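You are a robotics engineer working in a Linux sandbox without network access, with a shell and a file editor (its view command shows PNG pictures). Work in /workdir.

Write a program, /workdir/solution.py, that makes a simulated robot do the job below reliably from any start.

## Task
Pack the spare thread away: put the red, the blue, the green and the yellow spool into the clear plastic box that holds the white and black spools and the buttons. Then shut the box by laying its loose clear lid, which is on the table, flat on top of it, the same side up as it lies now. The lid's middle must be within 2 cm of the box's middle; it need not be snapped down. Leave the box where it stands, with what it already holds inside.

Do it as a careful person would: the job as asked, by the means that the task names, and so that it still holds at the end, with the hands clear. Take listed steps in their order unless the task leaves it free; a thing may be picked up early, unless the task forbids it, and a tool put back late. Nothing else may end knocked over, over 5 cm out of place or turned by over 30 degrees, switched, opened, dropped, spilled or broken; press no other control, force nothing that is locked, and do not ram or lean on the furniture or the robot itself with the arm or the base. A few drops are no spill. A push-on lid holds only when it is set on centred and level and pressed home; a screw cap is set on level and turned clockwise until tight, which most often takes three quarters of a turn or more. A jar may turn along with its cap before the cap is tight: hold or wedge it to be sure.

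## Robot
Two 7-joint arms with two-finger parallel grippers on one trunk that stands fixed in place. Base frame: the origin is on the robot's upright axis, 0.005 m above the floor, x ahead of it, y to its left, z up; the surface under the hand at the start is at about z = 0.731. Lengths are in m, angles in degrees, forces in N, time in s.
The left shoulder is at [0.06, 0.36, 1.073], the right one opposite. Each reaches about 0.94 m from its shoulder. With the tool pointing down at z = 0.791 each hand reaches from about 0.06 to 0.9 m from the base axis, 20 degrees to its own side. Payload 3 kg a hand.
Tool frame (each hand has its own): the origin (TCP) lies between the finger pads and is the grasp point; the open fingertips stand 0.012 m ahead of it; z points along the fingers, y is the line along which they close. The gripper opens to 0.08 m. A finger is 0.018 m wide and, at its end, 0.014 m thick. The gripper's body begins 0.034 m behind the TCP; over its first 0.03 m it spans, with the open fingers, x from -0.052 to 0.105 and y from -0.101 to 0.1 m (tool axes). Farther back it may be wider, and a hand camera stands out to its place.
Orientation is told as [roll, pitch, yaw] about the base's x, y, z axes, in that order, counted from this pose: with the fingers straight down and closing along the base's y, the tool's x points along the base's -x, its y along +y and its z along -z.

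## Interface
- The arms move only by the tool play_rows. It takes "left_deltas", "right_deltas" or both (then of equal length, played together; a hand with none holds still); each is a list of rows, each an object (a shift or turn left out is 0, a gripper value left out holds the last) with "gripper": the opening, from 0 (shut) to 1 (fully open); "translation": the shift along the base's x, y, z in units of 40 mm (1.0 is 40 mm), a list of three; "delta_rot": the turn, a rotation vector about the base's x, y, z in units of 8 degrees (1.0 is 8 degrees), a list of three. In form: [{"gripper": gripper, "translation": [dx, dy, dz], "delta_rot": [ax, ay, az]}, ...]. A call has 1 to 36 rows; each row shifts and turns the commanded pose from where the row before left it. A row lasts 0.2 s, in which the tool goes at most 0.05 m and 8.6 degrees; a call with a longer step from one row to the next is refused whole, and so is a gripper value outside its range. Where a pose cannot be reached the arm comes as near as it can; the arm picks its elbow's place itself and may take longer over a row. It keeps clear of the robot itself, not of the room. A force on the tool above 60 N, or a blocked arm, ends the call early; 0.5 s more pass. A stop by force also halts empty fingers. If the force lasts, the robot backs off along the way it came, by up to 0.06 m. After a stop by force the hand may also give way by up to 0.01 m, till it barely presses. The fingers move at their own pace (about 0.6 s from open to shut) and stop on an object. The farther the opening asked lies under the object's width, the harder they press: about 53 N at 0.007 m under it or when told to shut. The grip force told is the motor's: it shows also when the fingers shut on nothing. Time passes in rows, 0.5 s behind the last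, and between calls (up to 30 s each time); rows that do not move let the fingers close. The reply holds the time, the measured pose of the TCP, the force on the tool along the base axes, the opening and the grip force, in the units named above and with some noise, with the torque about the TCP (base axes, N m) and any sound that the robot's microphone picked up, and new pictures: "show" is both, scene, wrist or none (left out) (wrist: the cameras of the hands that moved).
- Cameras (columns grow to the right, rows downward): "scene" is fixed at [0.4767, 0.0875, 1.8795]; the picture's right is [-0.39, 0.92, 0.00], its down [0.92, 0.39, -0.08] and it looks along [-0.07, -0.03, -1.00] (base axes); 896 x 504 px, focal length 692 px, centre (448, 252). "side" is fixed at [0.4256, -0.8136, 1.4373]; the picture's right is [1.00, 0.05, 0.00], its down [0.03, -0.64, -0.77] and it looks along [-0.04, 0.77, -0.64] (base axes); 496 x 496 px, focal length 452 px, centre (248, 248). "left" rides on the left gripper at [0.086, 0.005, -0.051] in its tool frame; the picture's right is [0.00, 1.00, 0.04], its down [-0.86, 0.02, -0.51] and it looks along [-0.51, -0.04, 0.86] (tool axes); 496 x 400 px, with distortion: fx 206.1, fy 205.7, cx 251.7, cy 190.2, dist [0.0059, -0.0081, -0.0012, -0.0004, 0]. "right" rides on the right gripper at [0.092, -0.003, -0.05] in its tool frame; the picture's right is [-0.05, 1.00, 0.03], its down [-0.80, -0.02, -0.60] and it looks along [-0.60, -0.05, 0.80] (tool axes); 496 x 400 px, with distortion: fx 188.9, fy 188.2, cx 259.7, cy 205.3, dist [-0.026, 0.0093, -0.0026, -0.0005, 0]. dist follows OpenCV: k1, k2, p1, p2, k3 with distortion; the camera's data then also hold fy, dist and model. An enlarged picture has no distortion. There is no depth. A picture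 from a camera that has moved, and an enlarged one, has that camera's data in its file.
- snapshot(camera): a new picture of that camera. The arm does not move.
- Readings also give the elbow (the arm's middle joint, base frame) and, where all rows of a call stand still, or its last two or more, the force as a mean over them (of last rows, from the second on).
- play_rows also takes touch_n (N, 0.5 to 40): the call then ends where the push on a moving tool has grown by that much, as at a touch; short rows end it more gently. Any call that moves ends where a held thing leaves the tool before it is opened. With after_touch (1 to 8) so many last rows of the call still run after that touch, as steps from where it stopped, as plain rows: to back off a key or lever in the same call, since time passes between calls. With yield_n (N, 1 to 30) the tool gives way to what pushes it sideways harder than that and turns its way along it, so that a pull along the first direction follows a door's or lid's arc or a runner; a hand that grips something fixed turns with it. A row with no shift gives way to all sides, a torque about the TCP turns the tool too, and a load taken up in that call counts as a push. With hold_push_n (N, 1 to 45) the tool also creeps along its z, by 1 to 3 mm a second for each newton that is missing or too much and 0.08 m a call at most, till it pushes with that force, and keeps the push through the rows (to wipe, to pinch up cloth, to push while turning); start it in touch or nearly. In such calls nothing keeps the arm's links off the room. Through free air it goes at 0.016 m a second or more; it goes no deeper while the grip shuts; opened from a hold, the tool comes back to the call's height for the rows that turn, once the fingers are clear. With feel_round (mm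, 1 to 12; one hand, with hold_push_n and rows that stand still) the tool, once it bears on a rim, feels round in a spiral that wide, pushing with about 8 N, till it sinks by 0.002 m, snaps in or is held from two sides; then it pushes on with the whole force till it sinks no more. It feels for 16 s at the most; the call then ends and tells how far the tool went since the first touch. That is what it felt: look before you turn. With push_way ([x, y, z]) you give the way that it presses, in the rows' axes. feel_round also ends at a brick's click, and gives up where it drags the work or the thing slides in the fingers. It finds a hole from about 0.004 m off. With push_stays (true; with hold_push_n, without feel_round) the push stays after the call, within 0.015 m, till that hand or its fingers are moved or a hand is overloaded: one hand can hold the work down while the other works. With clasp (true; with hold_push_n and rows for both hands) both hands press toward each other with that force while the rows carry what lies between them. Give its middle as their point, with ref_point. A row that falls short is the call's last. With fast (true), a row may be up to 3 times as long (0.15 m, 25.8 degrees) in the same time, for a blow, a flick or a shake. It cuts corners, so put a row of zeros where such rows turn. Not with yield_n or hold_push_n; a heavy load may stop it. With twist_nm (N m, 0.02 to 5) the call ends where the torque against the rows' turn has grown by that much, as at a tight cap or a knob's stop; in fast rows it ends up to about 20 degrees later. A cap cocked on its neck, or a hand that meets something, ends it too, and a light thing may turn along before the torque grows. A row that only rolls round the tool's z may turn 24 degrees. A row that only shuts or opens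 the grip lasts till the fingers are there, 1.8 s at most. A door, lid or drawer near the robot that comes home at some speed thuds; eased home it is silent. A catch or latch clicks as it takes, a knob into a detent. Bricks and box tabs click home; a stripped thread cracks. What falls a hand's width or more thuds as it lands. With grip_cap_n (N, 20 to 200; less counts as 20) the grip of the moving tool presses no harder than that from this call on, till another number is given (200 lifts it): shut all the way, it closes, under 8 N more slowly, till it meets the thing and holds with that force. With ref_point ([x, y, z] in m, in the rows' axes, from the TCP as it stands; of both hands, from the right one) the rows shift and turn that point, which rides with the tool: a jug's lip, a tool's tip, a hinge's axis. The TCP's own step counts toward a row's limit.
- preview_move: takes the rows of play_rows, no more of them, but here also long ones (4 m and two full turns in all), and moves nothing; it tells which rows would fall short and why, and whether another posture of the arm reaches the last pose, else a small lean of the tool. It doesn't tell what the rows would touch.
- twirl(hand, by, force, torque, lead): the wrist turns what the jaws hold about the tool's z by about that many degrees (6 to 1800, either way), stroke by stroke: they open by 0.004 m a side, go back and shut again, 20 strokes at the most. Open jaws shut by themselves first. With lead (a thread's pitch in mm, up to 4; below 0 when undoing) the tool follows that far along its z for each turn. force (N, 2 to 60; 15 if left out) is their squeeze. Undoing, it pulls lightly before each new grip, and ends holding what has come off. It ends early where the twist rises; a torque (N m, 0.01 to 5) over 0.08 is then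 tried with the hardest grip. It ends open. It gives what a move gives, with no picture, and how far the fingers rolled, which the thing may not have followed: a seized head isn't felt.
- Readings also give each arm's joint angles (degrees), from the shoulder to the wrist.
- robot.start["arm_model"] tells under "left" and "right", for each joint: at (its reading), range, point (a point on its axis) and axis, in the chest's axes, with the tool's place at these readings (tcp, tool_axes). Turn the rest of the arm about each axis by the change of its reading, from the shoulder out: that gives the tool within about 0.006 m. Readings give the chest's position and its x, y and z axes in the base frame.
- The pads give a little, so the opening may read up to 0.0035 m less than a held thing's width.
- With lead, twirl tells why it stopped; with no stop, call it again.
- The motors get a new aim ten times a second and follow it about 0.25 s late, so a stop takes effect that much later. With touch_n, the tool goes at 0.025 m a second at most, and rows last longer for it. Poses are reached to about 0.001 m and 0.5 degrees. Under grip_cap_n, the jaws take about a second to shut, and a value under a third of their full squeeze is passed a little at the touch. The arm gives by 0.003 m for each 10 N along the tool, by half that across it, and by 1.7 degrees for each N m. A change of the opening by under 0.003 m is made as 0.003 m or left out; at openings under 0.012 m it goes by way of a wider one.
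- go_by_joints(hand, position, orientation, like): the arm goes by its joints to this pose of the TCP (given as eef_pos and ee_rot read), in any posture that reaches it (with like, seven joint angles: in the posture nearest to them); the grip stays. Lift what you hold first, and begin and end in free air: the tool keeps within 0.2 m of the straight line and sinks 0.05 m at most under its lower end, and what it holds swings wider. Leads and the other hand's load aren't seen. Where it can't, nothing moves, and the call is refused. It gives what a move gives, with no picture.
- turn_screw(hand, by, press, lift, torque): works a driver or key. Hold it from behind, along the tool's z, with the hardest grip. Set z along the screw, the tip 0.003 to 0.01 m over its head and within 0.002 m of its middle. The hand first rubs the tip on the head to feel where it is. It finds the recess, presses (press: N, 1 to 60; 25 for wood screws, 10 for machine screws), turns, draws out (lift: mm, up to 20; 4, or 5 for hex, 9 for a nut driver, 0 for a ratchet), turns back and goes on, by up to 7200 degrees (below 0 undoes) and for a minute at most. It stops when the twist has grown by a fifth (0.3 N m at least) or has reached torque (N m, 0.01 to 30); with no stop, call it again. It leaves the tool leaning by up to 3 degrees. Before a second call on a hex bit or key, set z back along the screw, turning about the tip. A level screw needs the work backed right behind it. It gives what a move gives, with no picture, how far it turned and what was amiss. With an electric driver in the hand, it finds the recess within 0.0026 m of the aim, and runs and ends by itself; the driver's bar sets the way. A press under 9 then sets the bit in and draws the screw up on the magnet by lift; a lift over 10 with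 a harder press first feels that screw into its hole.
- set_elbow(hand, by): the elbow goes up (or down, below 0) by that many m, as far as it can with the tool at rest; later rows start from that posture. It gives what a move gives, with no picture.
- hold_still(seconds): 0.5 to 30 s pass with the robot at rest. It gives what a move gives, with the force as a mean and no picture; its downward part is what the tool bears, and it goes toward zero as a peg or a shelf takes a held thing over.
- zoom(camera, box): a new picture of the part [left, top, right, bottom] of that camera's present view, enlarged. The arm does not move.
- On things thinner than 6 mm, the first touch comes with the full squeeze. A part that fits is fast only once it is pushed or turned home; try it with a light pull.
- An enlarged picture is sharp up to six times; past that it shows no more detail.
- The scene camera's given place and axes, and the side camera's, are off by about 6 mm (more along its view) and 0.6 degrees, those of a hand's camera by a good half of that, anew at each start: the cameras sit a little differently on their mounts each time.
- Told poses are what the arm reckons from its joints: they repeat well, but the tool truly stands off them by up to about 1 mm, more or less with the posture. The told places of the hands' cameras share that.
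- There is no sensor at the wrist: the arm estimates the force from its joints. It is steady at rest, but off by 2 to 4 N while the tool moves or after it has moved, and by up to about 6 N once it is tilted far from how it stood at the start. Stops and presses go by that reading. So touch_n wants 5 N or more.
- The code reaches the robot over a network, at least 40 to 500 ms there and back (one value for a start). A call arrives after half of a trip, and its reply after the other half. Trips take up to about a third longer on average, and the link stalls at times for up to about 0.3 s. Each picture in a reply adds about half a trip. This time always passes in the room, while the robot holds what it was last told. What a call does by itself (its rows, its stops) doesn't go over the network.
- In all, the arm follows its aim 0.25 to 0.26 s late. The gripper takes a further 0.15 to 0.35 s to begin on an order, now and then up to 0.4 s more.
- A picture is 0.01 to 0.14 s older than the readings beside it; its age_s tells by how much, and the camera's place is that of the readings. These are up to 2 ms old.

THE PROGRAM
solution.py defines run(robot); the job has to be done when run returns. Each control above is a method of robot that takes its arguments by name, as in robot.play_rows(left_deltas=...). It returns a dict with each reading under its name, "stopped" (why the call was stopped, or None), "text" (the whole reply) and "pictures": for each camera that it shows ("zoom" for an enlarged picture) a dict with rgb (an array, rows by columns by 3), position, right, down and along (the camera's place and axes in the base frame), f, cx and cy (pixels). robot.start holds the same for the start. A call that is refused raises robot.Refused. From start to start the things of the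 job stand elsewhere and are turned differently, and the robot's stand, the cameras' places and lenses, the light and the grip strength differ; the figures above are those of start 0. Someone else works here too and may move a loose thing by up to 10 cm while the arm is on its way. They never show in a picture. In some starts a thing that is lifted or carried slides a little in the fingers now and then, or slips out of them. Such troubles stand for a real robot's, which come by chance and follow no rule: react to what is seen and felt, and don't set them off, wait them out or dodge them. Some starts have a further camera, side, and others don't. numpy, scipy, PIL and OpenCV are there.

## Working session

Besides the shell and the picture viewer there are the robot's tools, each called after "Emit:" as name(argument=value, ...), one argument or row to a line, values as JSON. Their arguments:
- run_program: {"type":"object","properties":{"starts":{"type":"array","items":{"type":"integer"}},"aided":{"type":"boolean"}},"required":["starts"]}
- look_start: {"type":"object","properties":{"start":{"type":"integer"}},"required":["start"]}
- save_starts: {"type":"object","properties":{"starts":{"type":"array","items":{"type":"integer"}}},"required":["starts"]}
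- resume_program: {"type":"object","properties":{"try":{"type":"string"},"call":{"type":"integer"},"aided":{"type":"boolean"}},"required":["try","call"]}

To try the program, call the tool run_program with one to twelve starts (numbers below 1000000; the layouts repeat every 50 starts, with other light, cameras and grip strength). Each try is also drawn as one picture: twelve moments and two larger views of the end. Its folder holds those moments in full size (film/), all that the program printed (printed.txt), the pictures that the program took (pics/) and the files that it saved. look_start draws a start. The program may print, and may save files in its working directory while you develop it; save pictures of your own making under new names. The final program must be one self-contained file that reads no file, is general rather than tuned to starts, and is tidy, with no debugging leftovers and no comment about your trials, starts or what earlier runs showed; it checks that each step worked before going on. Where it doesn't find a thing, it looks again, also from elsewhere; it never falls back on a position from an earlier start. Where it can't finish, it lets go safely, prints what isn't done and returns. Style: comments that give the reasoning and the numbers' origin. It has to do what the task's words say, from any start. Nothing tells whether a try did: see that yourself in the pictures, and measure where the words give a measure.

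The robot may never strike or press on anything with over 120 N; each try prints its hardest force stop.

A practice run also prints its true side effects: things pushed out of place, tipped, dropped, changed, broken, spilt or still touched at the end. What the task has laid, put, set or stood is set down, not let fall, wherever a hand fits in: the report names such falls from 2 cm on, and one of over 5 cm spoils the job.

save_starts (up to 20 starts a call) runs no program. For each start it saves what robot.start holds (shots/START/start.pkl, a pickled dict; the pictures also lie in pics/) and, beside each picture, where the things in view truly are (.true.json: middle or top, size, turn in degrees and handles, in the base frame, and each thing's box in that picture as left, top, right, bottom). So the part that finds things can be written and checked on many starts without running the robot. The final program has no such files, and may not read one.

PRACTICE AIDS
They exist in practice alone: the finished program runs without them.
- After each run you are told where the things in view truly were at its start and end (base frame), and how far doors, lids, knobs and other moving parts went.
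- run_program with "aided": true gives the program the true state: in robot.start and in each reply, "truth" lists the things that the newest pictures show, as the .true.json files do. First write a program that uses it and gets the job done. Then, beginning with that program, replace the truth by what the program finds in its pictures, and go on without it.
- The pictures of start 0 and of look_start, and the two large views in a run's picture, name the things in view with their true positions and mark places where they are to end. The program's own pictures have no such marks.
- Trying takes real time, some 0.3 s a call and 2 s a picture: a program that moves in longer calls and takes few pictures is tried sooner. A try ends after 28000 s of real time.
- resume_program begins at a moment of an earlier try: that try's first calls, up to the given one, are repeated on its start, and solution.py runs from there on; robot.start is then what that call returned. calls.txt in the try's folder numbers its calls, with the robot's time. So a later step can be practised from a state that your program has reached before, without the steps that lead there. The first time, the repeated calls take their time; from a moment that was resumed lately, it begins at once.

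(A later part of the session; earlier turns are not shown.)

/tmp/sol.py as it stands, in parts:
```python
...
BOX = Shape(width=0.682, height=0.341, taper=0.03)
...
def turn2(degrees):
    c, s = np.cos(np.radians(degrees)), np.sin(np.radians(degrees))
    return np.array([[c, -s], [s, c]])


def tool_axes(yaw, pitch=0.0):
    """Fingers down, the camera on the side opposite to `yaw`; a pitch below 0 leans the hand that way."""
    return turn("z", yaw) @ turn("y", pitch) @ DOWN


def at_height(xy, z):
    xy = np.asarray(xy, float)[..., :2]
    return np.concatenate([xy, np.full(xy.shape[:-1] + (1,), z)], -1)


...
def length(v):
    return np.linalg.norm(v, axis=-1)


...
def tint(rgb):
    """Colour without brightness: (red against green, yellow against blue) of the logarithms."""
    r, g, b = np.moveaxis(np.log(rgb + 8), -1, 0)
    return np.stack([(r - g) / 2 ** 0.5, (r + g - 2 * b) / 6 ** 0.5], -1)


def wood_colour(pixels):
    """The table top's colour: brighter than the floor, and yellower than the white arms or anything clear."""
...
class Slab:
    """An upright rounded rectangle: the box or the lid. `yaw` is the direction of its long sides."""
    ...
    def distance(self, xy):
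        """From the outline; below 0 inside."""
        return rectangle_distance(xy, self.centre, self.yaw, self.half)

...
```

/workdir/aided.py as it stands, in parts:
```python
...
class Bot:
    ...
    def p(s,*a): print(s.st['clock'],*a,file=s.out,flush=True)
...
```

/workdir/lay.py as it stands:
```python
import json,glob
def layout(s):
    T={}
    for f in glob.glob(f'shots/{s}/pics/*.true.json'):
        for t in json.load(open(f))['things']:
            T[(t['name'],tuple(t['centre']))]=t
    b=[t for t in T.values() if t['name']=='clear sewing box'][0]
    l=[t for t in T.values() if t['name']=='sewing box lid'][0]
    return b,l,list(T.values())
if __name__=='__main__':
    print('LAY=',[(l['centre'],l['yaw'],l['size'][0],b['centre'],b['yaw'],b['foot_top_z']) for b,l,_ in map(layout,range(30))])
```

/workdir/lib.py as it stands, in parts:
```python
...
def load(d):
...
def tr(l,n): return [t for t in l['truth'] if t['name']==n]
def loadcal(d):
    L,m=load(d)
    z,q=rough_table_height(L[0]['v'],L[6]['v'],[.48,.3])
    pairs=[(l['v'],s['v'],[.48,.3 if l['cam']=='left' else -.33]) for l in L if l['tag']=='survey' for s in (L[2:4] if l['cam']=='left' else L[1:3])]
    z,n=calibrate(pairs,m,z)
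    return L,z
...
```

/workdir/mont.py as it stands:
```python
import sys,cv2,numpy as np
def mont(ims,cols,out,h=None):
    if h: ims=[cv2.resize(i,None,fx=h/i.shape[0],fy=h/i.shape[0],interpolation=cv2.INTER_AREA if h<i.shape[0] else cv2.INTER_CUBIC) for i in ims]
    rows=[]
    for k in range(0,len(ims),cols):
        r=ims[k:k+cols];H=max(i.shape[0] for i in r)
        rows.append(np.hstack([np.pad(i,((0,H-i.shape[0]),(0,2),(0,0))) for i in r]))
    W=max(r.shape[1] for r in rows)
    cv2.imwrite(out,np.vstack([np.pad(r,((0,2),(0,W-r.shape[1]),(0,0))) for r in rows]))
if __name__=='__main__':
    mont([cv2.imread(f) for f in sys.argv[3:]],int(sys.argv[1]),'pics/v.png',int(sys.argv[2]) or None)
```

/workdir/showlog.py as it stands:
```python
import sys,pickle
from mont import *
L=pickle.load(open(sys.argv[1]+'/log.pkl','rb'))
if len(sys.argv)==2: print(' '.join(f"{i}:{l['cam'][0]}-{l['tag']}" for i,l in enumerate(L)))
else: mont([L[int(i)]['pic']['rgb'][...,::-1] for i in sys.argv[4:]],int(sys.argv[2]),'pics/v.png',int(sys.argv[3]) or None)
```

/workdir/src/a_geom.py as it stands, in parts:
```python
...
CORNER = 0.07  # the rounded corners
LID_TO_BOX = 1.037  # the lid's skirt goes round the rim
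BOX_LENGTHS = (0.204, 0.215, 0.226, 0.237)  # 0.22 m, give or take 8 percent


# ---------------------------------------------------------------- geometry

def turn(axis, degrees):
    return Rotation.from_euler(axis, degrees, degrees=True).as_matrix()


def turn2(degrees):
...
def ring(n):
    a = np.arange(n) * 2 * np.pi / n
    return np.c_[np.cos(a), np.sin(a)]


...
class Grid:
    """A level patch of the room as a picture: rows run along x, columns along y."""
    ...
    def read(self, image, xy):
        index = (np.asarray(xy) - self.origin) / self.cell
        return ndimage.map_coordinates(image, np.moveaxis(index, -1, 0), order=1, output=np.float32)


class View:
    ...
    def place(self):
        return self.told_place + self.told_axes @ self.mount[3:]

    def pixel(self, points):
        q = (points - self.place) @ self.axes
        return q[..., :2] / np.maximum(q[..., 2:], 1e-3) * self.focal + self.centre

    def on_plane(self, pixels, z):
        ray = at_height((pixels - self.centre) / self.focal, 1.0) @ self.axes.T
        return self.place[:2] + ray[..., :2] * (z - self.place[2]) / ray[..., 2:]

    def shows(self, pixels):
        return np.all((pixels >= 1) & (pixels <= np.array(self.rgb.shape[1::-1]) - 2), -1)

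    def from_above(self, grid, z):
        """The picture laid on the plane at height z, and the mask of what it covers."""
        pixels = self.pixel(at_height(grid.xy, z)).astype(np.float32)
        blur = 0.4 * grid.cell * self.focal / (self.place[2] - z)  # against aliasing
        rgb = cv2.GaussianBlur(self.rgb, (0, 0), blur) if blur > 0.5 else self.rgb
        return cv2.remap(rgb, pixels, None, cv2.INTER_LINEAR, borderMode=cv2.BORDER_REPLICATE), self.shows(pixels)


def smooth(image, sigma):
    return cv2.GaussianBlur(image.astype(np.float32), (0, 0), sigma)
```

```bash
cd /workdir && python showlog.py runs/008_start2 && python showlog.py runs/008_start8 && python showlog.py runs/007_start3 && cat t3.py t4.py | head -80
```

```text
0:s-full 1:s-tile 2:s-tile 3:s-tile 4:s-box 5:s-lid 6:l-survey 7:r-survey 8:l-survey 9:r-survey 10:l-survey 11:r-survey 12:l-survey 13:r-survey 14:r-lid 15:r-lid 16:l-box 17:l-box 18:l-box 19:s-again 20:s-contents 21:l-hoverfull 22:l-hover 23:l-at 24:l-held 25:l-placed 26:s-again 27:s-contents 28:l-hoverfull 29:l-hover 30:l-at 31:l-held 32:l-placed 33:s-again 34:s-contents 35:l-hoverfull 36:l-hover 37:l-at 38:l-held 39:l-placed 40:s-again 41:s-contents 42:l-hoverfull 43:l-hover 44:l-at 45:l-held 46:l-placed 47:s-again 48:s-contents 49:s-boxfull 50:s-lid2 51:s-lid2 52:r-lidhover 53:l-lidhover 54:l-lidhoverzoom 55:r-lidhoverzoom 56:l-lidlow 57:r-lidlow 58:l-clasped 59:l-lifted 60:r-lifted 61:l-overbox 62:r-overbox 63:l-down 64:s-end 65:l-end
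0:s-full 1:s-tile 2:s-tile 3:s-tile 4:s-box 5:s-lid 6:l-survey 7:r-survey 8:l-survey 9:r-survey 10:l-survey 11:r-survey 12:l-survey 13:r-survey 14:r-lid 15:r-lid 16:l-box 17:l-box 18:l-box 19:s-again 20:s-contents 21:l-hoverfull 22:l-hover 23:l-at 24:l-held 25:l-placed 26:s-again 27:s-contents 28:l-hoverfull 29:l-hover 30:l-at 31:l-held 32:l-placed 33:s-again 34:s-contents 35:l-hoverfull 36:l-hover 37:l-at 38:l-held 39:l-placed 40:s-again 41:s-contents 42:l-hoverfull 43:l-hover 44:l-at 45:l-held 46:l-placed 47:s-again 48:s-contents 49:s-boxfull 50:s-lid2 51:s-lid2 52:r-lidhover 53:l-lidhover 54:l-lidhoverzoom 55:r-lidhoverzoom
0:s-full 1:s-tile 2:s-tile 3:s-tile 4:s-box 5:s-lid 6:l-survey 7:l-surveyzoom 8:r-survey 9:r-surveyzoom 10:l-survey 11:l-surveyzoom 12:r-survey 13:r-surveyzoom 14:l-survey 15:l-surveyzoom 16:r-survey 17:r-surveyzoom 18:l-survey 19:l-surveyzoom 20:r-survey 21:r-surveyzoom 22:l-box 23:l-box 24:l-box 25:s-again 26:l-hoverfull 27:l-hover 28:l-at 29:l-held 30:l-placed 31:s-again 32:l-hoverfull 33:l-hover 34:l-at 35:l-held 36:l-placed 37:s-again 38:l-hoverfull 39:l-hover 40:l-at 41:l-held 42:l-placed 43:s-again 44:l-hoverfull 45:l-hover 46:l-at 47:l-held 48:l-placed 49:s-again 50:s-boxfull 51:l-boxfull 52:s-lid2 53:r-lidhover 54:l-lidhover 55:l-lidhoverzoom 56:r-lidhoverzoom 57:l-lidlow 58:r-lidlow 59:l-clasped 60:l-lifted 61:r-lifted 62:l-overbox 63:r-overbox 64:l-down 65:s-end 66:l-end
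from lib import *
for d in sys.argv[1:]:
    L,z=loadcal(d);b=tr(L[0],'clear sewing box')[0];l=tr(L[0],'sewing box lid')[0]
    print(d,z,b['foot_top_z'][0])
    G=Grid([.52,-.05],[.33,.72],.003)
    for shape,sizes,t,tag in((BOX,BOX_LENGTHS,b,'box'),(LID,[b['size'][0]*LID_TO_BOX],l,'lid')):
        t0=time.time();C=clear_candidates(L[0]['v'],G,shape,sizes,z)
        print(' ',tag,[(round(c[0],2),c[1].centre.round(2).tolist(),round(c[2]*1e4,1)) for c in C].__repr__().replace('np.float64',''),round(time.time()-t0,1))
        s=min(C,key=lambda c:length(c[1].centre-t['centre'][:2]))[1]
        V=[x['v'] for x in L if x['tag']==tag]
        for vs in [[v] for v in V]+[V[1:]]*(len(V)>1):
            f,n=fit_slab(s,vs,True);print('     ',len(vs),err(f,t),n,end='')
        print()
        for tg in(['held'] if tag=='box' else ['lidhover','lidlow']):
            X=[x for x in L if x['tag']==tg]
            for xs in ([[x] for x in X] if tag=='box' else [X]*(len(X)>0)):
                t=tr(xs[0],t['name'])[0]
                f2,n=fit_slab(f.moved(t['centre'][:2],t['yaw']),[x['v'] for x in xs]);print('     ',tg,err(f2,t)[:3],n,end='')
        print()
from lib import *
ims=[]
for d in ('runs/008_start2','runs/008_start18','runs/007_start3'):
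    L,z=loadcal(d)
    X=[x for x in L if x['tag']=='overbox'];b=tr(X[0],'clear sewing box')[0];l=tr(X[0],'sewing box lid')[0]
    V=[x['v'] for x in X]
    B,n=fit_slab(Slab(BOX,b['centre'][:2],b['yaw'],b['size'][0],z),V,.005);print(err(B,b),n)
    Li,n=fit_slab(Slab(LID,l['centre'][:2],l['yaw'],l['size'][0]-.0033,l['centre'][2]-.0047),V,.012);print(err(Li,l),n)
    ims+=[draw(v,[B,Li]) for v in V]
    x=L[-1];l=tr(x,'sewing box lid')[0]
    Li,n=fit_slab(Slab(LID,b['centre'][:2],b['yaw'],l['size'][0]-.0033,B.top-.003),[x['v']],.012,True);print('end',err(Li,l),n);ims.append(draw(x['v'],[Li]))
mont(ims,3,'pics/v.png')
```

View /workdir/start0/pics/000_scene.png

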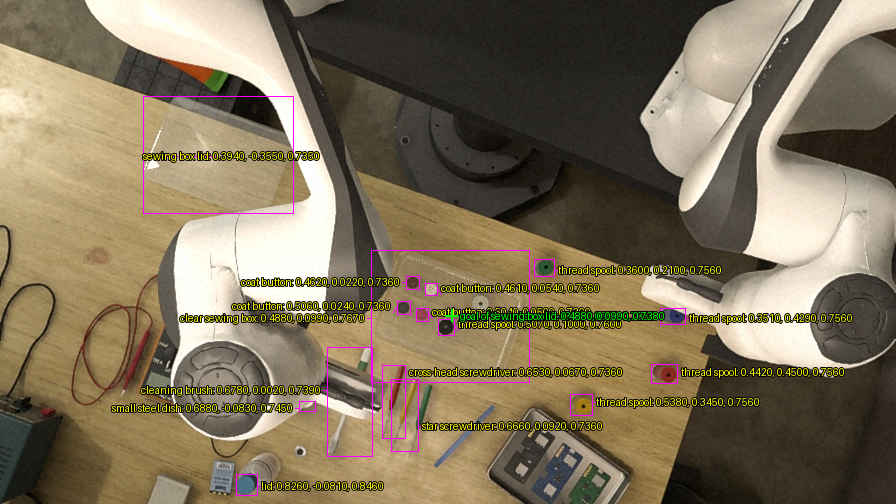

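```bash
cd /workdir && python showlog.py runs/008_start2 3 400 3 16 17 21 22 23 24 25 43 && python -c "
import pickle
L=pickle.load(open('runs/008_start2/log.pkl','rb'))
for i in (0,3,16,21,22): print(L[i]['tag'],L[i]['pic']['rgb'].shape,L[i]['pic']['f'],[k for k in L[i]['pic']])"
```

```text
full (504, 896, 3) 692.4 ['position', 'right', 'down', 'along', 'f', 'cx', 'cy', 'age_s', 'rgb']
tile (504, 896, 3) 1608.1 ['position', 'right', 'down', 'along', 'f', 'cx', 'cy', 'age_s', 'rgb']
box (394, 496, 3) 369.6 ['position', 'right', 'down', 'along', 'f', 'cx', 'cy', 'age_s', 'rgb']
hoverfull (400, 496, 3) 225.3 ['position', 'right', 'down', 'along', 'f', 'cx', 'cy', 'fy', 'dist', 'model', 'age_s', 'rgb']
hover (394, 496, 3) 774.8 ['position', 'right', 'down', 'along', 'f', 'cx', 'cy', 'age_s', 'rgb']
```

View /workdir/pics/v.png

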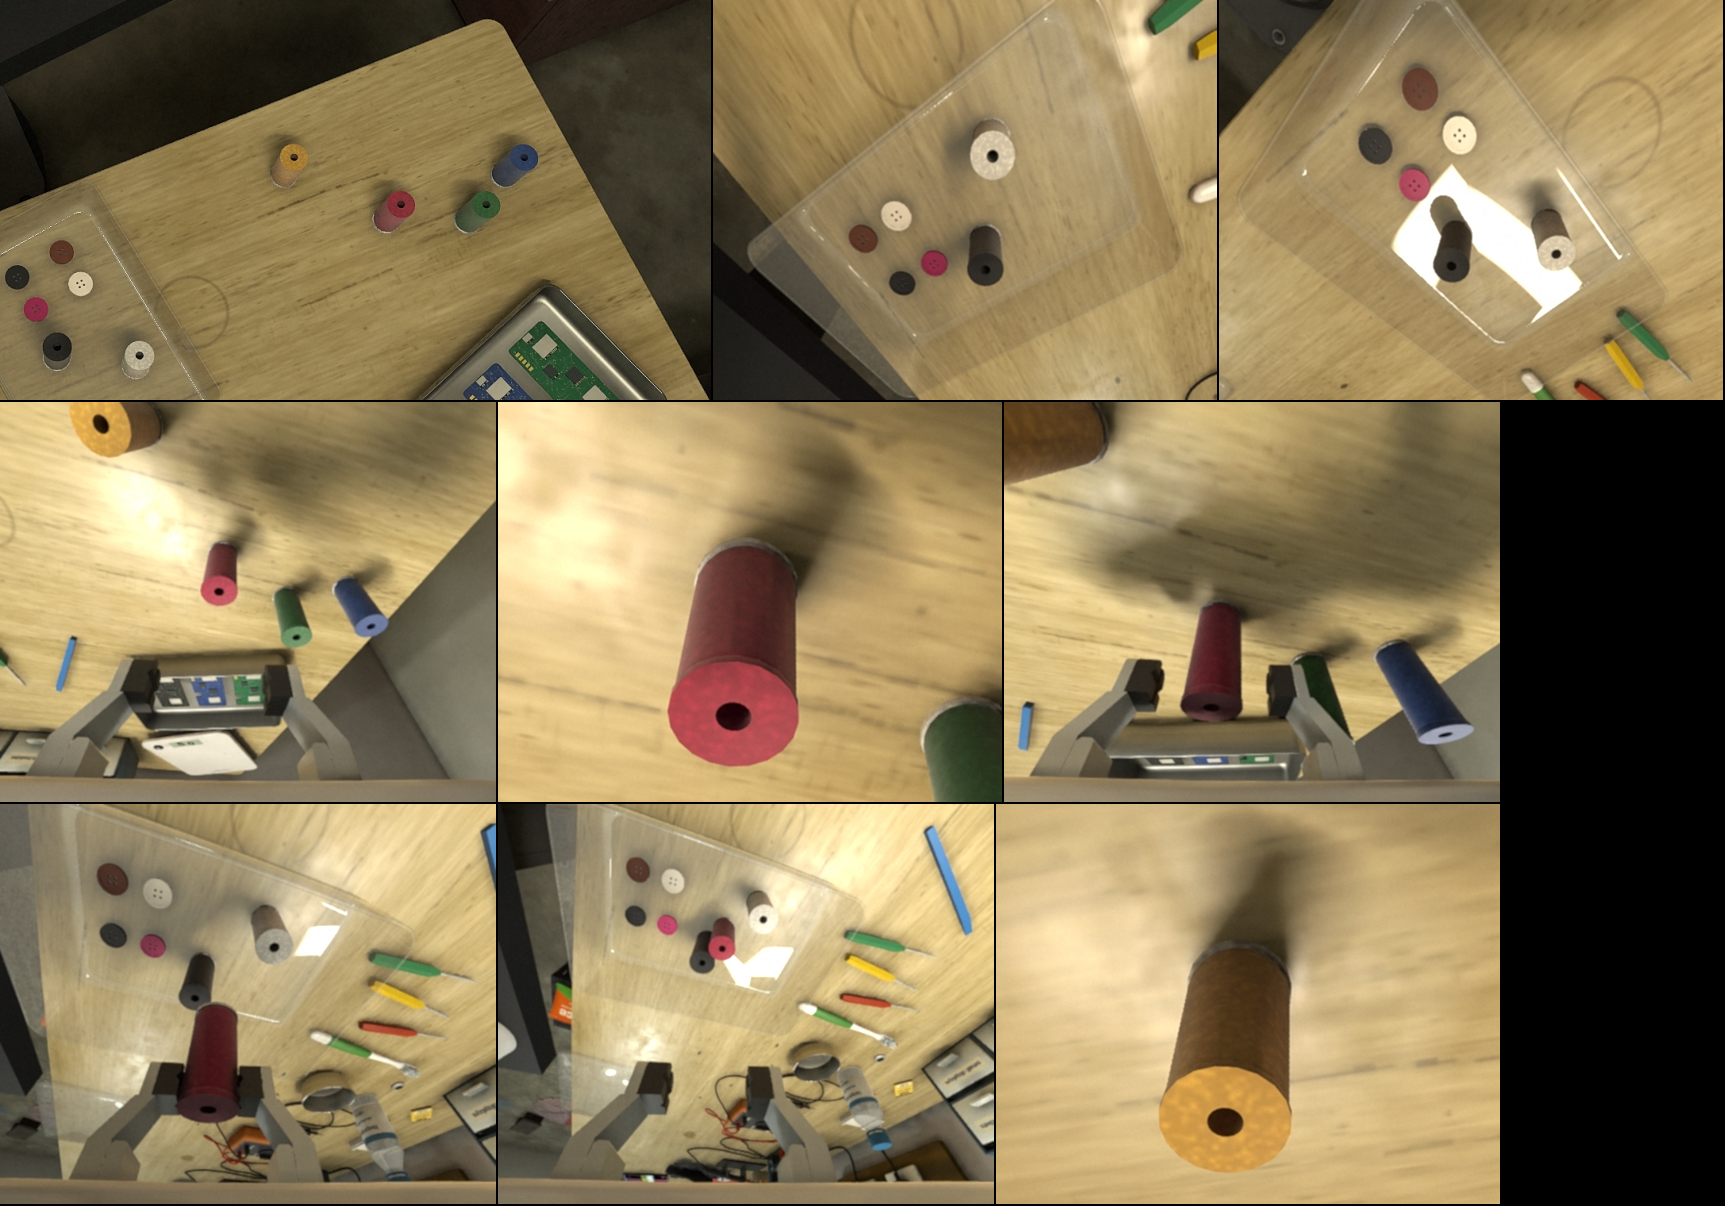

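```bash
cd /workdir && grep -h spot runs/008_start*/log.txt | cut -c1-100 | head -16; cat > t5.py <<'E'
from lib import *
from lay import layout
def clasp(lc,a,half,z,lean=8):
    R=tool_axes(a+180,-lean); return at_height(lc+turn2(a)@[half,0],z)-R@[-.009,0,.012],R
pts=np.array([[x,y,-.034] for x in(-.052,0,.05) for y in np.linspace(-.1,.1,11)]+[[.12,y,-.045] for y in(-.03,0,.03)])
for s in range(30):
    b,l,T=layout(s);L=b['size'][0];z=b['foot_top_z'][0]
    B=Slab(BOX,b['centre'][:2],b['yaw'],L,z)
    sp=[t for t in T if t['name']=='thread spool']
    lc=np.array(l['centre'][:2]);a=l['yaw']%180;h=l['size'][0]/2+.008
    def f(du,dv=0):
        c=lc+turn2(a)@[du,dv];p,R=clasp(c,a,h,z);q,_=clasp(c,a+180,h,z)
        return B.distance((pts@R.T+p)[:,:2]).min(),length(p[:2]-[.06,.36]),length(q[:2]-[.06,-.36])
    ok=[round(d,2) for d in np.arange(-.16,.2,.01) if (lambda g:g[0]>.005 and g[1]<.79 and g[2]>.31)(f(d))]
    print(s,'z%.2f'%z,'h/L',np.round([min(t['size'][2] for t in sp)/L,max(t['size'][2] for t in sp)/L],3),lc.round(2),round(a),np.round(f(0),3),(float(min(ok)),float(max(ok)),len(ok)) if ok else None)
E
python t5.py
```

```text
58.2 spot (np.float64(0.052900000000000044), array([0.67352761, 0.09104   ]), -10)
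80.1 spot (np.float64(0.03304326005011061), array([0.67164351, 0.12699067]), -120)
105.8 spot (np.float64(0.030443407790774406), array([0.69624298, 0.04678972]), -15)
130.2 spot (np.float64(0.018018681551380485), array([0.66562626, 0.01251887]), -105)
80.8 spot (np.float64(0.055700000000000006), array([0.48902576, 0.0575241 ]), -75)
111.2 spot (np.float64(0.035840472455508664), array([0.42606414, 0.05532543]), 0)
144.3 spot (np.float64(0.025900000000000045), array([0.54330696, 0.05041416]), -10)
177.2 spot (np.float64(0.018749999999999996), array([0.52664092, 0.09786142]), -95)
76.1 spot (np.float64(0.048350000000000025), array([ 0.51047326, -0.09193568]), -5)
106.3 spot (np.float64(0.03371200673822968), array([ 0.50938152, -0.068027  ]), 45)
135.7 spot (np.float64(0.023450642050830438), array([ 0.53332677, -0.13519563]), -20)
165.0 spot (np.float64(0.014047559925175493), array([ 0.47194971, -0.05323311]), -5)
61.5 spot (np.float64(0.04895), array([ 0.42292285, -0.06773867]), -75)
87.5 spot (np.float64(0.02828955869603729), array([ 0.47652035, -0.05615773]), 5)
113.2 spot (np.float64(0.02801936153203655), array([ 0.37528064, -0.0685884 ]), 0)
140.3 spot (np.float64(0.01733550247077498), array([ 0.43415497, -0.03113425]), -75)
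0 z0.73 h/L [0.235 0.235] [ 0.39 -0.36] 93 [0.089 0.671 0.363] (-0.12, 0.15, 28)
1 z0.80 h/L [0.211 0.211] [ 0.41 -0.4 ] 86 [-0.041  0.716  0.385] (-0.08, -0.05, 4)
2 z0.81 h/L [0.237 0.237] [ 0.35 -0.38] 84 [0.085 0.67  0.314] (-0.13, 0.0, 14)
3 z0.82 h/L [0.245 0.245] [ 0.33 -0.35] 86 [0.04  0.637 0.295] (-0.16, -0.04, 13)
4 z0.73 h/L [0.229 0.229] [ 0.35 -0.37] 86 [0.12  0.675 0.316] (-0.13, 0.01, 15)
5 z0.73 h/L [0.229 0.229] [ 0.43 -0.26] 95 [0.028 0.616 0.385] (-0.16, 0.02, 19)
6 z0.79 h/L [0.226 0.226] [ 0.34 -0.33] 86 [-0.053  0.628  0.292] (-0.16, -0.07, 10)
7 z0.82 h/L [0.224 0.224] [ 0.34 -0.47] 86 [0.029 0.748 0.371] (-0.04, 0.02, 7)
8 z0.72 h/L [0.218 0.218] [ 0.38 -0.36] 91 [-0.042  0.671  0.347] (-0.13, -0.06, 8)
9 z0.82 h/L [0.236 0.236] [ 0.41 -0.39] 89 [0.112 0.705 0.39 ] (-0.09, 0.11, 21)
10 z0.82 h/L [0.239 0.239] [ 0.36 -0.44] 84 [0.097 0.73  0.36 ] (-0.06, 0.1, 17)
11 z0.73 h/L [0.214 0.214] [ 0.5  -0.36] 94 [-0.01   0.734  0.472] (-0.06, -0.02, 5)
12 z0.81 h/L [0.222 0.222] [ 0.4 -0.4] 95 [0.052 0.696 0.389] (-0.1, 0.04, 15)
13 z0.73 h/L [0.22 0.22] [ 0.43 -0.3 ] 95 [0.155 0.64  0.385] (-0.16, 0.19, 36)
14 z0.80 h/L [0.241 0.241] [ 0.39 -0.4 ] 90 [0.07  0.702 0.374] (-0.09, 0.09, 19)
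15 z0.73 h/L [0.237 0.237] [ 0.43 -0.33] 84 [0.112 0.678 0.367] (-0.13, 0.1, 24)
16 z0.69 h/L [0.232 0.232] [ 0.4  -0.33] 84 [0.112 0.669 0.34 ] (-0.14, 0.1, 25)
17 z0.71 h/L [0.223 0.223] [ 0.47 -0.28] 96 [-0.055  0.65   0.426] (-0.15, -0.09, 7)
18 z0.80 h/L [0.246 0.246] [ 0.58 -0.44] 93 [0.142 0.84  0.571] (0.07, 0.19, 13)
19 z0.72 h/L [0.214 0.214] [ 0.4  -0.29] 90 [0.053 0.624 0.345] (-0.16, 0.05, 22)
20 z0.73 h/L [0.212 0.212] [ 0.44 -0.3 ] 88 [-0.041  0.655  0.378] (-0.16, -0.05, 12)
21 z0.73 h/L [0.225 0.225] [ 0.42 -0.39] 88 [-0.018  0.723  0.391] None
22 z0.70 h/L [0.223 0.223] [ 0.4  -0.35] 86 [0.149 0.685 0.355] (-0.12, 0.14, 27)
23 z0.78 h/L [0.216 0.216] [ 0.36 -0.37] 86 [0.257 0.669 0.322] (-0.13, 0.03, 17)
24 z0.71 h/L [0.226 0.226] [ 0.46 -0.27] 89 [0.15  0.645 0.396] (-0.16, 0.19, 36)
25 z0.73 h/L [0.216 0.216] [ 0.47 -0.25] 95 [0.14  0.624 0.422] (-0.16, 0.17, 34)
26 z0.80 h/L [0.216 0.216] [ 0.42 -0.44] 85 [0.092 0.757 0.408] (-0.04, 0.09, 14)
27 z0.71 h/L [0.234 0.234] [ 0.46 -0.26] 93 [-0.007  0.634  0.409] (-0.16, -0.02, 15)
28 z0.71 h/L [0.235 0.235] [ 0.37 -0.35] 88 [0.063 0.664 0.324] (-0.14, 0.05, 20)
29 z0.79 h/L [0.214 0.214] [ 0.36 -0.42] 86 [0.196 0.711 0.35 ] (-0.08, 0.11, 20)
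```

```bash
cd /workdir && python -c "
import pickle
s=pickle.load(open('shots/0/start.pkl','rb'))
m=s['arm_model']
for h in m:
    print(h,m[h] if not isinstance(m[h],dict) else {k:(v if k!='joints' else [(j['at'],j['range'],j['axis']) for j in v]) for k,v in m[h].items()})
print([k for k in s])
"; grep -h -E 'touch|clasped|lifted|overbox|down' runs/008_start2/log.txt | cut -c1-220 | tail -14
```

```text
left {'at': [-8.23, -45.25, 3.94, 160.21, 3.06, 65.05, -6.78], 'range': [[-164.0, 164.0], [-99.0, 99.0], [-164.0, 164.0], [6.0, 174.0], [-164.0, 164.0], [-33.0, 179.0], [-209.0, 119.0]], 'point': [[0.06, 0.36, 0.0], [0.06, 0.36, 0.0], [-0.1621, 0.3279, 0.2225], [-0.104, 0.3306, 0.2809], [0.2768, 0.3712, 0.1933], [0.2768, 0.3712, 0.1933], [0.3641, 0.3816, 0.0863]], 'axis': [[0.0, 0.0, -1.0], [-0.1431, 0.9897, 0.0], [0.7029, 0.1016, -0.704], [-0.0949, 0.9943, 0.0488], [-0.9001, -0.1066, 0.4225], [-0.1174, 0.9931, 0.0004], [0.0009, -0.0003, 1.0]], 'slides': [False, False, False, False, False, False, False], 'tcp': [0.364, 0.3816, -0.0137], 'tool_axes': [[-1.0, 0.0006, 0.0009], [0.0006, 1.0, 0.0003], [-0.0009, 0.0003, -1.0]]}
right {'at': [27.22, 12.09, 4.57, 99.38, -1.02, 68.69, 32.08], 'range': [[-164.0, 164.0], [-99.0, 99.0], [-164.0, 164.0], [6.0, 174.0], [-164.0, 164.0], [-33.0, 179.0], [-209.0, 119.0]], 'point': [[0.06, -0.36, 0.0], [0.06, -0.36, 0.0], [0.1188, -0.3297, 0.309], [0.1873, -0.2871, 0.2918], [0.5166, -0.0826, 0.2283], [0.5166, -0.0826, 0.2283], [0.591, -0.036, 0.1211]], 'axis': [[0.0, 0.0, 1.0], [-0.4574, 0.8892, 0.0], [0.1862, 0.0958, 0.9778], [-0.5252, 0.8508, 0.0167], [0.7889, 0.4941, -0.3653], [-0.5308, 0.8475, 0.0001], [-0.0018, -0.001, -1.0]], 'slides': [False, False, False, False, False, False, False], 'tcp': [0.5908, -0.0361, 0.0211], 'tool_axes':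 [[-1.0, 0.0004, 0.0018], [0.0004, 1.0, -0.001], [-0.0018, -0.001, -1.0]]}
['stopped', 'text', 'clock', 'left_eef_pos', 'left_ee_rot', 'left_force', 'left_ft_torque', 'left_finger_gap', 'left_grasp_force', 'left_joint angles', 'left_elbow', 'right_eef_pos', 'right_ee_rot', 'right_force', 'right_ft_torque', 'right_finger_gap', 'right_grasp_force', 'right_joint angles', 'right_elbow', 'chest position', 'chest axes', 'pictures', 'arm_model']
88.3 down left [0.4894, 0.0566, 0.8842] [-0.1, -0.3, -74.9] [-1.1, -1.7, 3.7] 0.0255 20.5 [18.5, 13.8, 16.3, 132.4, -6.3, 34.4, -35.4]
120.7 down left [0.4255, 0.055, 0.8683] [0.1, 0.0, -0.1] [0.5, 0.2, 1.5] 0.0249 20.2 [7.8, 10.6, 30.7, 141.9, -11.2, 29.5, 47.9]
153.8 down left [0.5443, 0.0507, 0.8654] [0.1, -0.1, -10.1] [-0.3, 0.3, 1.2] 0.0253 20.1 [16.9, 22.8, 15.5, 122.0, -10.3, 36.3, 29.6]
185.1 down left [0.5301, 0.0959, 0.8943] [0.4, -0.3, -94.8] [1.2, -1.6, 4.2] 0.0254 20.1 [22.2, 13.8, 7.1, 129.8, -2.6, 36.0, -63.7]
230.2 touch left [0.3561, -0.2438, 0.8252] [-0.1, -8.0, -86.0] [-0.5, -2.5, 2.3] 0.0795 0.2 [59.5, 37.8, 4.2, 104.6, 1.2, 30.4, -24.3]
232.9 touch right [0.3756, -0.5321, 0.8257] [0.0, -7.9, 94.0] [-5.2, 0.5, 1.5] 0.08 0.0 [-25.1, 3.3, -3.2, 159.8, 18.5, 22.2, -139.8]
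237.8 clasped left [0.3579, -0.2559, 0.8252] [-0.1, -7.3, -86.1] [0.0, 15.0, 1.9] 0.0795 0.0 [60.1, 39.6, 4.0, 100.9, 0.7, 32.8, -23.5]
237.8 clasped right [0.3763, -0.5194, 0.828] [-0.3, -7.4, 93.9] [-1.0, -15.9, -0.5] 0.08 0.1 [-24.0, 2.1, -2.3, 161.2, 18.5, 21.2, -137.8]
243.3 lifted left [0.3582, -0.2564, 0.9196] [-0.1, -7.2, -86.1] [-0.9, 14.9, -0.3] 0.0795 0.2 [59.2, 30.2, 5.1, 100.9, 0.5, 42.4, -23.0]
243.3 lifted right [0.3767, -0.5194, 0.924] [-0.2, -7.4, 93.9] [-4.0, -17.0, -0.9] 0.08 0.1 [-26.1, -16.5, -2.7, 160.7, 8.7, 39.9, -129.4]
275.6 overbox left [0.3434, 0.0518, 0.9216] [0.1, -7.6, 1.7] [-15.3, -3.9, -0.3] 0.0795 0.0 [55.2, -8.3, -7.4, 155.1, -14.3, 29.1, 61.8]
275.6 overbox right [0.6077, 0.0594, 0.9247] [0.1, -7.1, -178.2] [13.8, 1.4, 0.4] 0.08 0.1 [17.2, 39.6, 24.9, 85.5, -12.8, 64.2, -138.0]
279.9 down left [0.3427, 0.0511, 0.9063] [0.3, -7.6, 1.8] [-0.9, -1.6, 0.7] 0.0795 0.0 [54.7, -5.8, -7.1, 155.3, -15.1, 26.5, 62.7]
279.9 down right [0.6075, 0.0596, 0.9083] [-0.1, -7.0, -178.1] [-0.8, 1.1, -1.2] 0.08 0.0 [17.2, 40.7, 24.7, 86.2, -13.2, 62.3, -137.9]
```

```bash
cd /workdir && cat > t6.py <<'E'
from lib import *
from lay import layout
def clasp(lc,a,half,z,lean=8):
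    R=tool_axes(a+180,-lean); return at_height(lc+turn2(a)@[half,0],z)-R@[-.009,0,.012],R
def reach(h,p,R):
    sg=1 if h=='left' else -1
    x,y,z=(p-[.06,sg*.36,1.073])@R
    return round(float(np.hypot(z-.207,np.hypot(x,y)-.088)),3),int((sg*np.degrees(np.arctan2(-y,-x))+225)%360-225)
print(reach('left',np.array([0.3561, -0.2438, 0.8252]),tool_axes(-86,-8)),reach('right',np.array([0.3756, -0.5321, 0.8257]),tool_axes(94,-8)),reach('left',np.array([0.3434, 0.0518, 0.9216]),tool_axes(2,-8)))
for s in range(30):
    b,l,T=layout(s);L=b['size'][0];z,rim=b['foot_top_z']
    lc=np.array(l['centre'][:2]);a=l['yaw']%180;h=l['size'][0]/2+.008;bc=np.array(b['centre'][:2])
    w=(b['yaw']-a)%180
    f=lambda c,a,z:(reach('left',*clasp(c,a,h,z)),reach('right',*clasp(c,a+180,h,z)))
    print(s,f(lc,a,z),f(lc,a,rim+.02)[1][0],'| w',round(w),f(bc,a+w,rim),round(w-180),f(bc,a+w-180,rim))
E
python t6.py
```

```text
(0.561, -23) (0.29, -126) (0.316, 51)
0 ((0.575, -28), (0.311, -119)) 0.288 | w 0 ((0.349, -74), (0.446, -59)) -180 ((0.519, -222), (0.66, -217))
1 ((0.608, -36), (0.313, -117)) 0.314 | w 172 ((0.615, 134), (0.563, -213)) -8 ((0.437, -72), (0.323, -58))
2 ((0.561, -34), (0.242, -119)) 0.247 | w 98 ((0.307, 53), (0.635, -145)) -82 ((0.569, -150), (0.393, 57))
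3 ((0.527, -32), (0.221, -118)) 0.231 | w 85 ((0.272, 48), (0.552, -135)) -95 ((0.549, -154), (0.37, 74))
4 ((0.579, -32), (0.267, -119)) 0.241 | w 0 ((0.37, -81), (0.434, -51)) -180 ((0.507, 131), (0.67, -211))
5 ((0.521, -33), (0.326, -106)) 0.305 | w 158 ((0.456, 119), (0.694, -199)) -22 ((0.389, -96), (0.414, -32))
6 ((0.522, -33), (0.223, -114)) 0.216 | w 152 ((0.49, 120), (0.564, -190)) -28 ((0.407, -93), (0.244, -20))
7 ((0.637, -28), (0.303, -131)) 0.311 | w 7 ((0.371, -54), (0.34, -73)) -173 ((0.625, -212), (0.528, -222))
8 ((0.576, -29), (0.299, -118)) 0.273 | w 96 ((0.412, 72), (0.525, -156)) -84 ((0.58, -135), (0.268, 46))
9 ((0.595, -32), (0.316, -119)) 0.323 | w 159 ((0.479, 114), (0.716, -197)) -21 ((0.433, -99), (0.4, -29))
10 ((0.621, -33), (0.29, -125)) 0.296 | w 155 ((0.484, 112), (0.656, -191)) -25 ((0.447, -101), (0.33, -21))
11 ((0.637, -34), (0.413, -114)) 0.396 | w 92 ((0.447, 57), (0.647, -158)) -88 ((0.665, -143), (0.371, 37))
12 ((0.585, -24), (0.32, -125)) 0.322 | w 14 ((0.255, -46), (0.407, -77)) -166 ((0.539, -203), (0.57, 132))
13 ((0.545, -31), (0.329, -111)) 0.307 | w 171 ((0.449, 121), (0.778, -208)) -9 ((0.377, -96), (0.52, -43))
14 ((0.594, -29), (0.305, -122)) 0.303 | w 42 ((0.25, -14), (0.493, -101)) -138 ((0.577, -187), (0.518, 109))
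15 ((0.585, -43), (0.309, -106)) 0.286 | w 133 ((0.377, 79), (0.766, -171)) -47 ((0.523, -132), (0.461, 13))
16 ((0.585, -40), (0.303, -108)) 0.268 | w 0 ((0.432, -87), (0.494, -50)) -180 ((0.532, 124), (0.721, -212))
17 ((0.56, -34), (0.373, -107)) 0.349 | w 23 ((0.323, -29), (0.459, -94)) -157 ((0.601, -196), (0.525, 118))
18 ((0.732, -36), (0.5, -118)) 0.498 | w 0 ((0.527, -76), (0.593, -69)) -180 ((0.676, 128), (0.77, 131))
19 ((0.532, -35), (0.293, -107)) 0.266 | w 140 ((0.365, 100), (0.707, -178)) -40 ((0.42, -119), (0.4, 2))
20 ((0.562, -40), (0.321, -105)) 0.298 | w 176 ((0.579, 133), (0.619, -215)) -4 ((0.42, -74), (0.4, -58))
21 ((0.625, -34), (0.336, -118)) 0.316 | w 7 ((0.446, -51), (0.391, -83)) -173 ((0.684, -211), (0.519, 129))
22 ((0.596, -37), (0.313, -112)) 0.282 | w 175 ((0.498, 121), (0.733, -207)) -5 ((0.417, -92), (0.484, -44))
23 ((0.563, -33), (0.256, -118)) 0.248 | w 84 ((0.184, 15), (0.704, -125)) -96 ((0.509, -173), (0.566, 78))
24 ((0.558, -42), (0.345, -101)) 0.316 | w 173 ((0.506, 112), (0.834, -208)) -7 ((0.471, -100), (0.584, -42))
25 ((0.531, -37), (0.36, -103)) 0.34 | w 12 ((0.332, -82), (0.61, -64)) -168 ((0.472, 132), (0.796, -224))
26 ((0.649, -36), (0.338, -120)) 0.337 | w 69 ((0.342, 17), (0.582, -129)) -111 ((0.667, -169), (0.436, 79))
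27 ((0.547, -38), (0.357, -103)) 0.33 | w 6 ((0.425, -61), (0.487, -75)) -174 ((0.627, -217), (0.63, 130))
28 ((0.574, -32), (0.283, -116)) 0.251 | w 70 ((0.301, 27), (0.541, -127)) -110 ((0.58, -165), (0.424, 83))
29 ((0.604, -31), (0.283, -124)) 0.28 | w 92 ((0.244, 43), (0.649, -137)) -88 ((0.53, -158), (0.449, 66))
```

```bash
cd /workdir && cat > src/e_spools.py <<'E'

# ------------------------------------------------------------------ spools

# `axis` is the direction in which a spool lies, or None when it stands. White and black have the colour None.
Spool = namedtuple("Spool", "colour xy axis")


def colour_masks(rgb, wood):
    """Where each thread's colour shows. The wood's known tint takes the camera's colour cast out."""
    true = tint(rgb) - tint(wood) + WOOD_TINT
    hue = np.degrees(np.arctan2(true[..., 1], true[..., 0]))
    return {name: ((hue - first) % 360 < span) & (length(true) > least) for name, (first, span, least) in THREADS.items()}


def standing_spools(view, grid, top, radius):
    """Even discs with a dark hole in the middle, in the plane of the spools' tops."""
    rgb, covered = view.from_above(grid, top)
    rgb = smooth(rgb, 0.8)
    grey = np.log(rgb.max(-1) + 8)
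    masks = colour_masks(rgb, wood_colour(rgb[covered]))
    pit = smooth(grey, 5) - smooth(grey, 2)
    found = []
    for xy in grid.xy[(pit > 0.08) & (pit == ndimage.maximum_filter(pit, 9)) & ndimage.minimum_filter(covered, 19)]:
        patch = Grid(xy, 0.4 * radius, 0.0005).xy
        shade = grid.read(grey, patch)
        xy = patch[shade < (shade.min() + np.percentile(shade, 80)) / 2].mean(0)
        hole, face = grid.read(grey, xy + 0.12 * radius * ring(6)), grid.read(grey, xy + 0.6 * radius * ring(16))
        if face.min() - hole.max() < 0.2 + 0.5 * np.ptp(face):
            continue
        # Behind a standing spool's top its colour ends; round a chip on a board or a lying spool's end it goes on.
        behind = xy + 1.4 * radius * ring(24)[ring(24) @ (xy - view.place[:2]) >= 0]
        colours = [name for name, mask in masks.items() if grid.read(mask, xy + 0.6 * radius * ring(16)).mean() > 0.6]
        if not colours or grid.read(masks[colours[0]], behind).mean() < 0.2:
            found.append(Spool(colours[0] if colours else None, xy, None))
    return found


def lying_spools(view, grid, table, radius):
    """Patches of a thread's colour that have a spool's outline: twice as long as wide. Tool handles are thinner."""
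    rgb, covered = view.from_above(grid, table + radius)
    disc = cv2.getStructuringElement(cv2.MORPH_ELLIPSE, (int(radius / grid.cell) | 1,) * 2)
    found = []
    for name, mask in colour_masks(smooth(rgb, 1), wood_colour(rgb[covered])).items():
        mask = ndimage.binary_closing(mask & covered, iterations=3)  # bridges the gleam along the thread
        mask = cv2.morphologyEx(mask.astype(np.uint8), cv2.MORPH_OPEN, disc)
        for outline in cv2.findContours(mask.T.copy(), cv2.RETR_EXTERNAL, cv2.CHAIN_APPROX_SIMPLE)[0]:
            middle, sides, angle = cv2.minAreaRect(outline)
            short, long = np.sort(sides) * grid.cell / radius
            if 1.4 < short < 2.8 and 3.2 < long < 6 and cv2.contourArea(outline) > 0.75 * np.prod(sides):
                found.append(Spool(name, grid.origin + np.array(middle) * grid.cell, angle + 90 * (sides[1] > sides[0])))
    return found


def spools_in(view, centre, reach, table, height):
    """The spools within `reach` of a place. Seen aslant, a standing spool has a lying one's outline too."""
    grid = Grid(centre, reach, 0.001)
    standing = standing_spools(view, grid, table + height, SPOOL_RADIUS * height)
    return standing + [spool for spool in lying_spools(view, grid, table, SPOOL_RADIUS * height)
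                       if not any(other.colour == spool.colour for other in standing)]

E
python - <<'E'
s=open('/workdir/src/a_geom.py').read()
s=s.replace('''BOX_LENGTHS = (0.204, 0.215, 0.226, 0.237)  # 0.22 m, give or take 8 percent
''','''BOX_LENGTHS = (0.204, 0.215, 0.226, 0.237)  # 0.22 m, give or take 8 percent
BOX_FLOOR = 0.004  # its thickness
SPOOL_HEIGHT = 0.227  # 0.05 m beside a box of 0.22 m
SPOOL_RADIUS = 0.25  # of the spool's height

WOOD_TINT = np.array([0.09, 0.33])  # of the pale table top under white light; see tint()
# Each thread's first hue, span of hues and least strength of tint. Yellow has the wood's hue but is much stronger.
THREADS = {"red": (-30, 82, 0.3), "blue": (215, 85, 0.17), "green": (115, 85, 0.17), "yellow": (58, 47, 0.52)}
''')
s=s.replace("LID_TO_BOX = 1.037","LID_TO_BOX = 1.022")
open('/workdir/src/a_geom.py','w').write(s)
E
cat > t7.py <<'E'
from lib import *
for d in sys.argv[1:]:
    L,z=loadcal(d);h=tr(L[0],'thread spool')[0]['size'][2]
    print(d)
    for i,l in enumerate(L):
        if l['tag'] not in('tile','box','hover','held','placed','contents','hoverfull','overbox'): continue
        v=l['v'];H,W=v.rgb.shape[:2];c=v.on_plane(np.array([W/2,H/2]),z+h)
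        t0=time.time();S=spools_in(v,c,.25 if l['tag']=='tile' else .13,z,h)
        T=np.array([t['centre'] for t in tr(l,'thread spool')]).reshape(-1,3)
        vis=[t for t in T if v.shows(v.pixel(t+[0,0,h/2])) and np.abs(t[:2]-c).max()<(.24 if l['tag']=='tile' else .12)]
        print('  ',i,l['tag'],len(vis),' '.join(f"{(s.colour or '-')[0]}{'' if s.axis is None else 'L'}{length(T[:,:2]-s.xy).min()*1000 if len(T) else -1:.0f}" for s in S),end=';')
    print()
E
python t7.py runs/008_start{2,8,18,21} runs/007_start3
```

```text
runs/008_start2
   1 tile 0 -496 -595;   2 tile 0 -445 -422 -388 -315 -282 -236 -496;   3 tile 4 y2 r1 b3 g2;   4 box 0 -282 -236;   16 box 2 -2 -2;   17 box 2 -2 -2;   18 box 2 -1 -2;   20 contents 0 -282 -236;   21 hoverfull 4 r0 b2 g2;   22 hover 1 r0;   24 held 3 -4 -3;   25 placed 3 -3 r2 -2;   27 contents 1 -25 r0 -47;   28 hoverfull 2 b1 g1 b102;   29 hover 1 b1;   31 held 4 -5;   32 placed 4 b5 -3 r3 -4;   34 contents 2 b5 -25 r0 -47;   35 hoverfull 1 g1;   36 hover 1 g1;   38 held 4 -2 r1 -1;   39 placed 2 -1 g2;   41 contents 3 b5 -25 r0 -48 g1;   42 hoverfull 1 y1;   43 hover 1 y1;   45 held 5 -5 r4 -3 g4;   46 placed 5 -4 r3 -3 g3 yL2;   48 contents 4 b5 -25 r0 -43 g1 yL1;   61 overbox 1 ;   62 overbox 3 g6;
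runs/008_start8
   1 tile 0 -341 -368 -441 rL667;   2 tile 1 -229 -280 -227 -341 -276 y1 -368 -441 -322;   3 tile 4 r1 y1 g2 b1;   4 box 0 -341 -276 -368;   16 box 2 -2 -2 -116;   17 box 2 -2 -3 -99;   18 box 2 -2 -3;   20 contents 0 -280 -341 -276 -368;   21 hoverfull 4 r1 y2 g2 b1;   22 hover 1 r1;   24 held 3 -4 -3;   25 placed 3 -3 -3 rL9;   27 contents 1 -135 -40 -46 -117 rL3;   28 hoverfull 3 y2 g2 b1;   29 hover 1 b1 yL2;   31 held 4 -2 -3 rL4;   32 placed 3 -2 -3 b7 rL4;   34 contents 2 -135 -40 -46 b5 -99 rL3;   35 hoverfull 2 y2 g2;   36 hover 1 g2;   38 held 5 -5 -6;   39 placed 5 g4 -4 -4 b9 rL6;   41 contents 3 -93 g1 -40 -46 b4 -98 rL3;   42 hoverfull 1 y2;   43 hover 1 y1;   45 held 6 g4 -5 -3 b10 rL14;   46 placed 6 g3 -3 y26 b8 rL10;   48 contents 4 -93 g1 -40 y12 b4 -99 rL4;
runs/008_start18
   1 tile 0 ;   2 tile 1 -268 -203 -228 -196 -266 r1 -104;   3 tile 4 r1 b2 g2 -104 y2;   4 box 0 -104;   16 box 2 -2 -2;   17 box 3 r2 -2 -3;   18 box 3 r2 -2 -2;   20 contents 0 -104;   21 hoverfull 1 r1;   22 hover 1 r1;   24 held 2 -2;   25 placed 3 -1 -3 -82 rL2;   27 contents 1 -50 rL5;   28 hoverfull 2 b1 g0;   29 hover 2 b0;   31 held 3 -4 -5;   32 placed 4 -3 b3 -3 rL9;   34 contents 2 -38 b1 rL5;   35 hoverfull 1 g0;   36 hover 1 g0;   38 held 4 -1 b2 -3 rL2;   39 placed 5 -1 b2 g4 -2 -85 rL1;   41 contents 3 -38 b1 g3 rL4;   42 hoverfull 1 y1;   43 hover 1 y1;   45 held 6 -2 g2 -2 rL7;   46 placed 4 -2 y3 g1 -2 rL6;   48 contents 4 -38 y1 b1 g3 rL4;   61 overbox 1 ;   62 overbox 1 -7;
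runs/008_start21
   1 tile 0 -348;   2 tile 2 g0 b1 -211 -261;   3 tile 4 g0 r0 b1 y1;   4 box 0 -211 -261 -352;   16 box 2 -1 -1;   17 box 2 -1 -1;   18 box 2 -2 -2;   20 contents 0 -211 -261;   21 hoverfull 2 g0 r0;   22 hover 1 r0;   24 held 3 -2 -3 -122;   25 placed 3 -1 -2 -137 yL196;   27 contents 1 -64 -58;   28 hoverfull 2 g0 b0;   29 hover 1 b0;   31 held 4 -2 -3 rL3;   32 placed 4 -2 b2 -2 rL4;   34 contents 2 -35 b2 -38;   35 hoverfull 1 g0;   36 hover 1 g0;   38 held 5 -1 b3 -3 -123;   39 placed 4 b2 -2 g4;   41 contents 3 -35 b3 -38 g4 rL7;   42 hoverfull 1 y0;   43 hover 1 y0;   45 held 6 -3 -5 g10 rL11;   46 placed 6 -4 g7 -136 rL6;   48 contents 4 y16 b2 -38 g4 rL7;
runs/007_start3
   1 tile 0 -378 -455;   2 tile 1 -297 -378 y1 -455 -318;   3 tile 4 r1 g1 b1 y1;   4 box 0 -297;   22 box 2 -2 -0;   23 box 2 -2 -1;   24 box 2 -1 -2;   26 hoverfull 3 r0 g1 b1;   27 hover 1 r0;   29 held 3 -4 -2;   30 placed 3 -3 r2 -2;   32 hoverfull 2 g0 b0;   33 hover 1 b1;   35 held 4 -1 r1 -2;   36 placed 4 -1 r1 -2 b5;   38 hoverfull 1 g0;   39 hover 1 g1;   41 held 5 -4;   42 placed 5 g2 -4 r4 -4 b9;   44 hoverfull 1 y0;   45 hover 1 y1;   47 held 6 g1 -3 r2 -2 b8;   48 placed 5 g1 r1 -1;   62 overbox 3 -8 -26 -10;   63 overbox 1 ;
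```

```bash
cd /workdir && cat >> lib.py <<'E'
def drawsp(v,S,z,h,im=None):
    im=np.ascontiguousarray(v.rgb[...,::-1].astype(np.uint8)) if im is None else im
    for s in S:
        p=v.pixel(at_height(s.xy,z+(h if s.axis is None else h/4)))
        cv2.putText(im,(s.colour or 'n')[0]+('' if s.axis is None else 'L'),(int(p[0])+8,int(p[1])),0,.6,(255,255,0),2);cv2.circle(im,(int(p[0]),int(p[1])),2,(255,255,0),-1)
    return im
E
cat > t8.py <<'E'
from lib import *
ims=[]
for d,I in(('runs/008_start8',(27,25,29,38)),('runs/008_start21',(25,27,39)),('runs/008_start2',(28,31))):
    L,z=loadcal(d);h=tr(L[0],'thread spool')[0]['size'][2]
    for i in I:
        v=L[i]['v'];H,W=v.rgb.shape[:2];c=v.on_plane(np.array([W/2,H/2]),z+h)
        ims.append(drawsp(v,spools_in(v,c,.13,z,h),z,h))
mont(ims,3,'pics/v.png',380)
E
python t8.py
```

```text
(no output)
```

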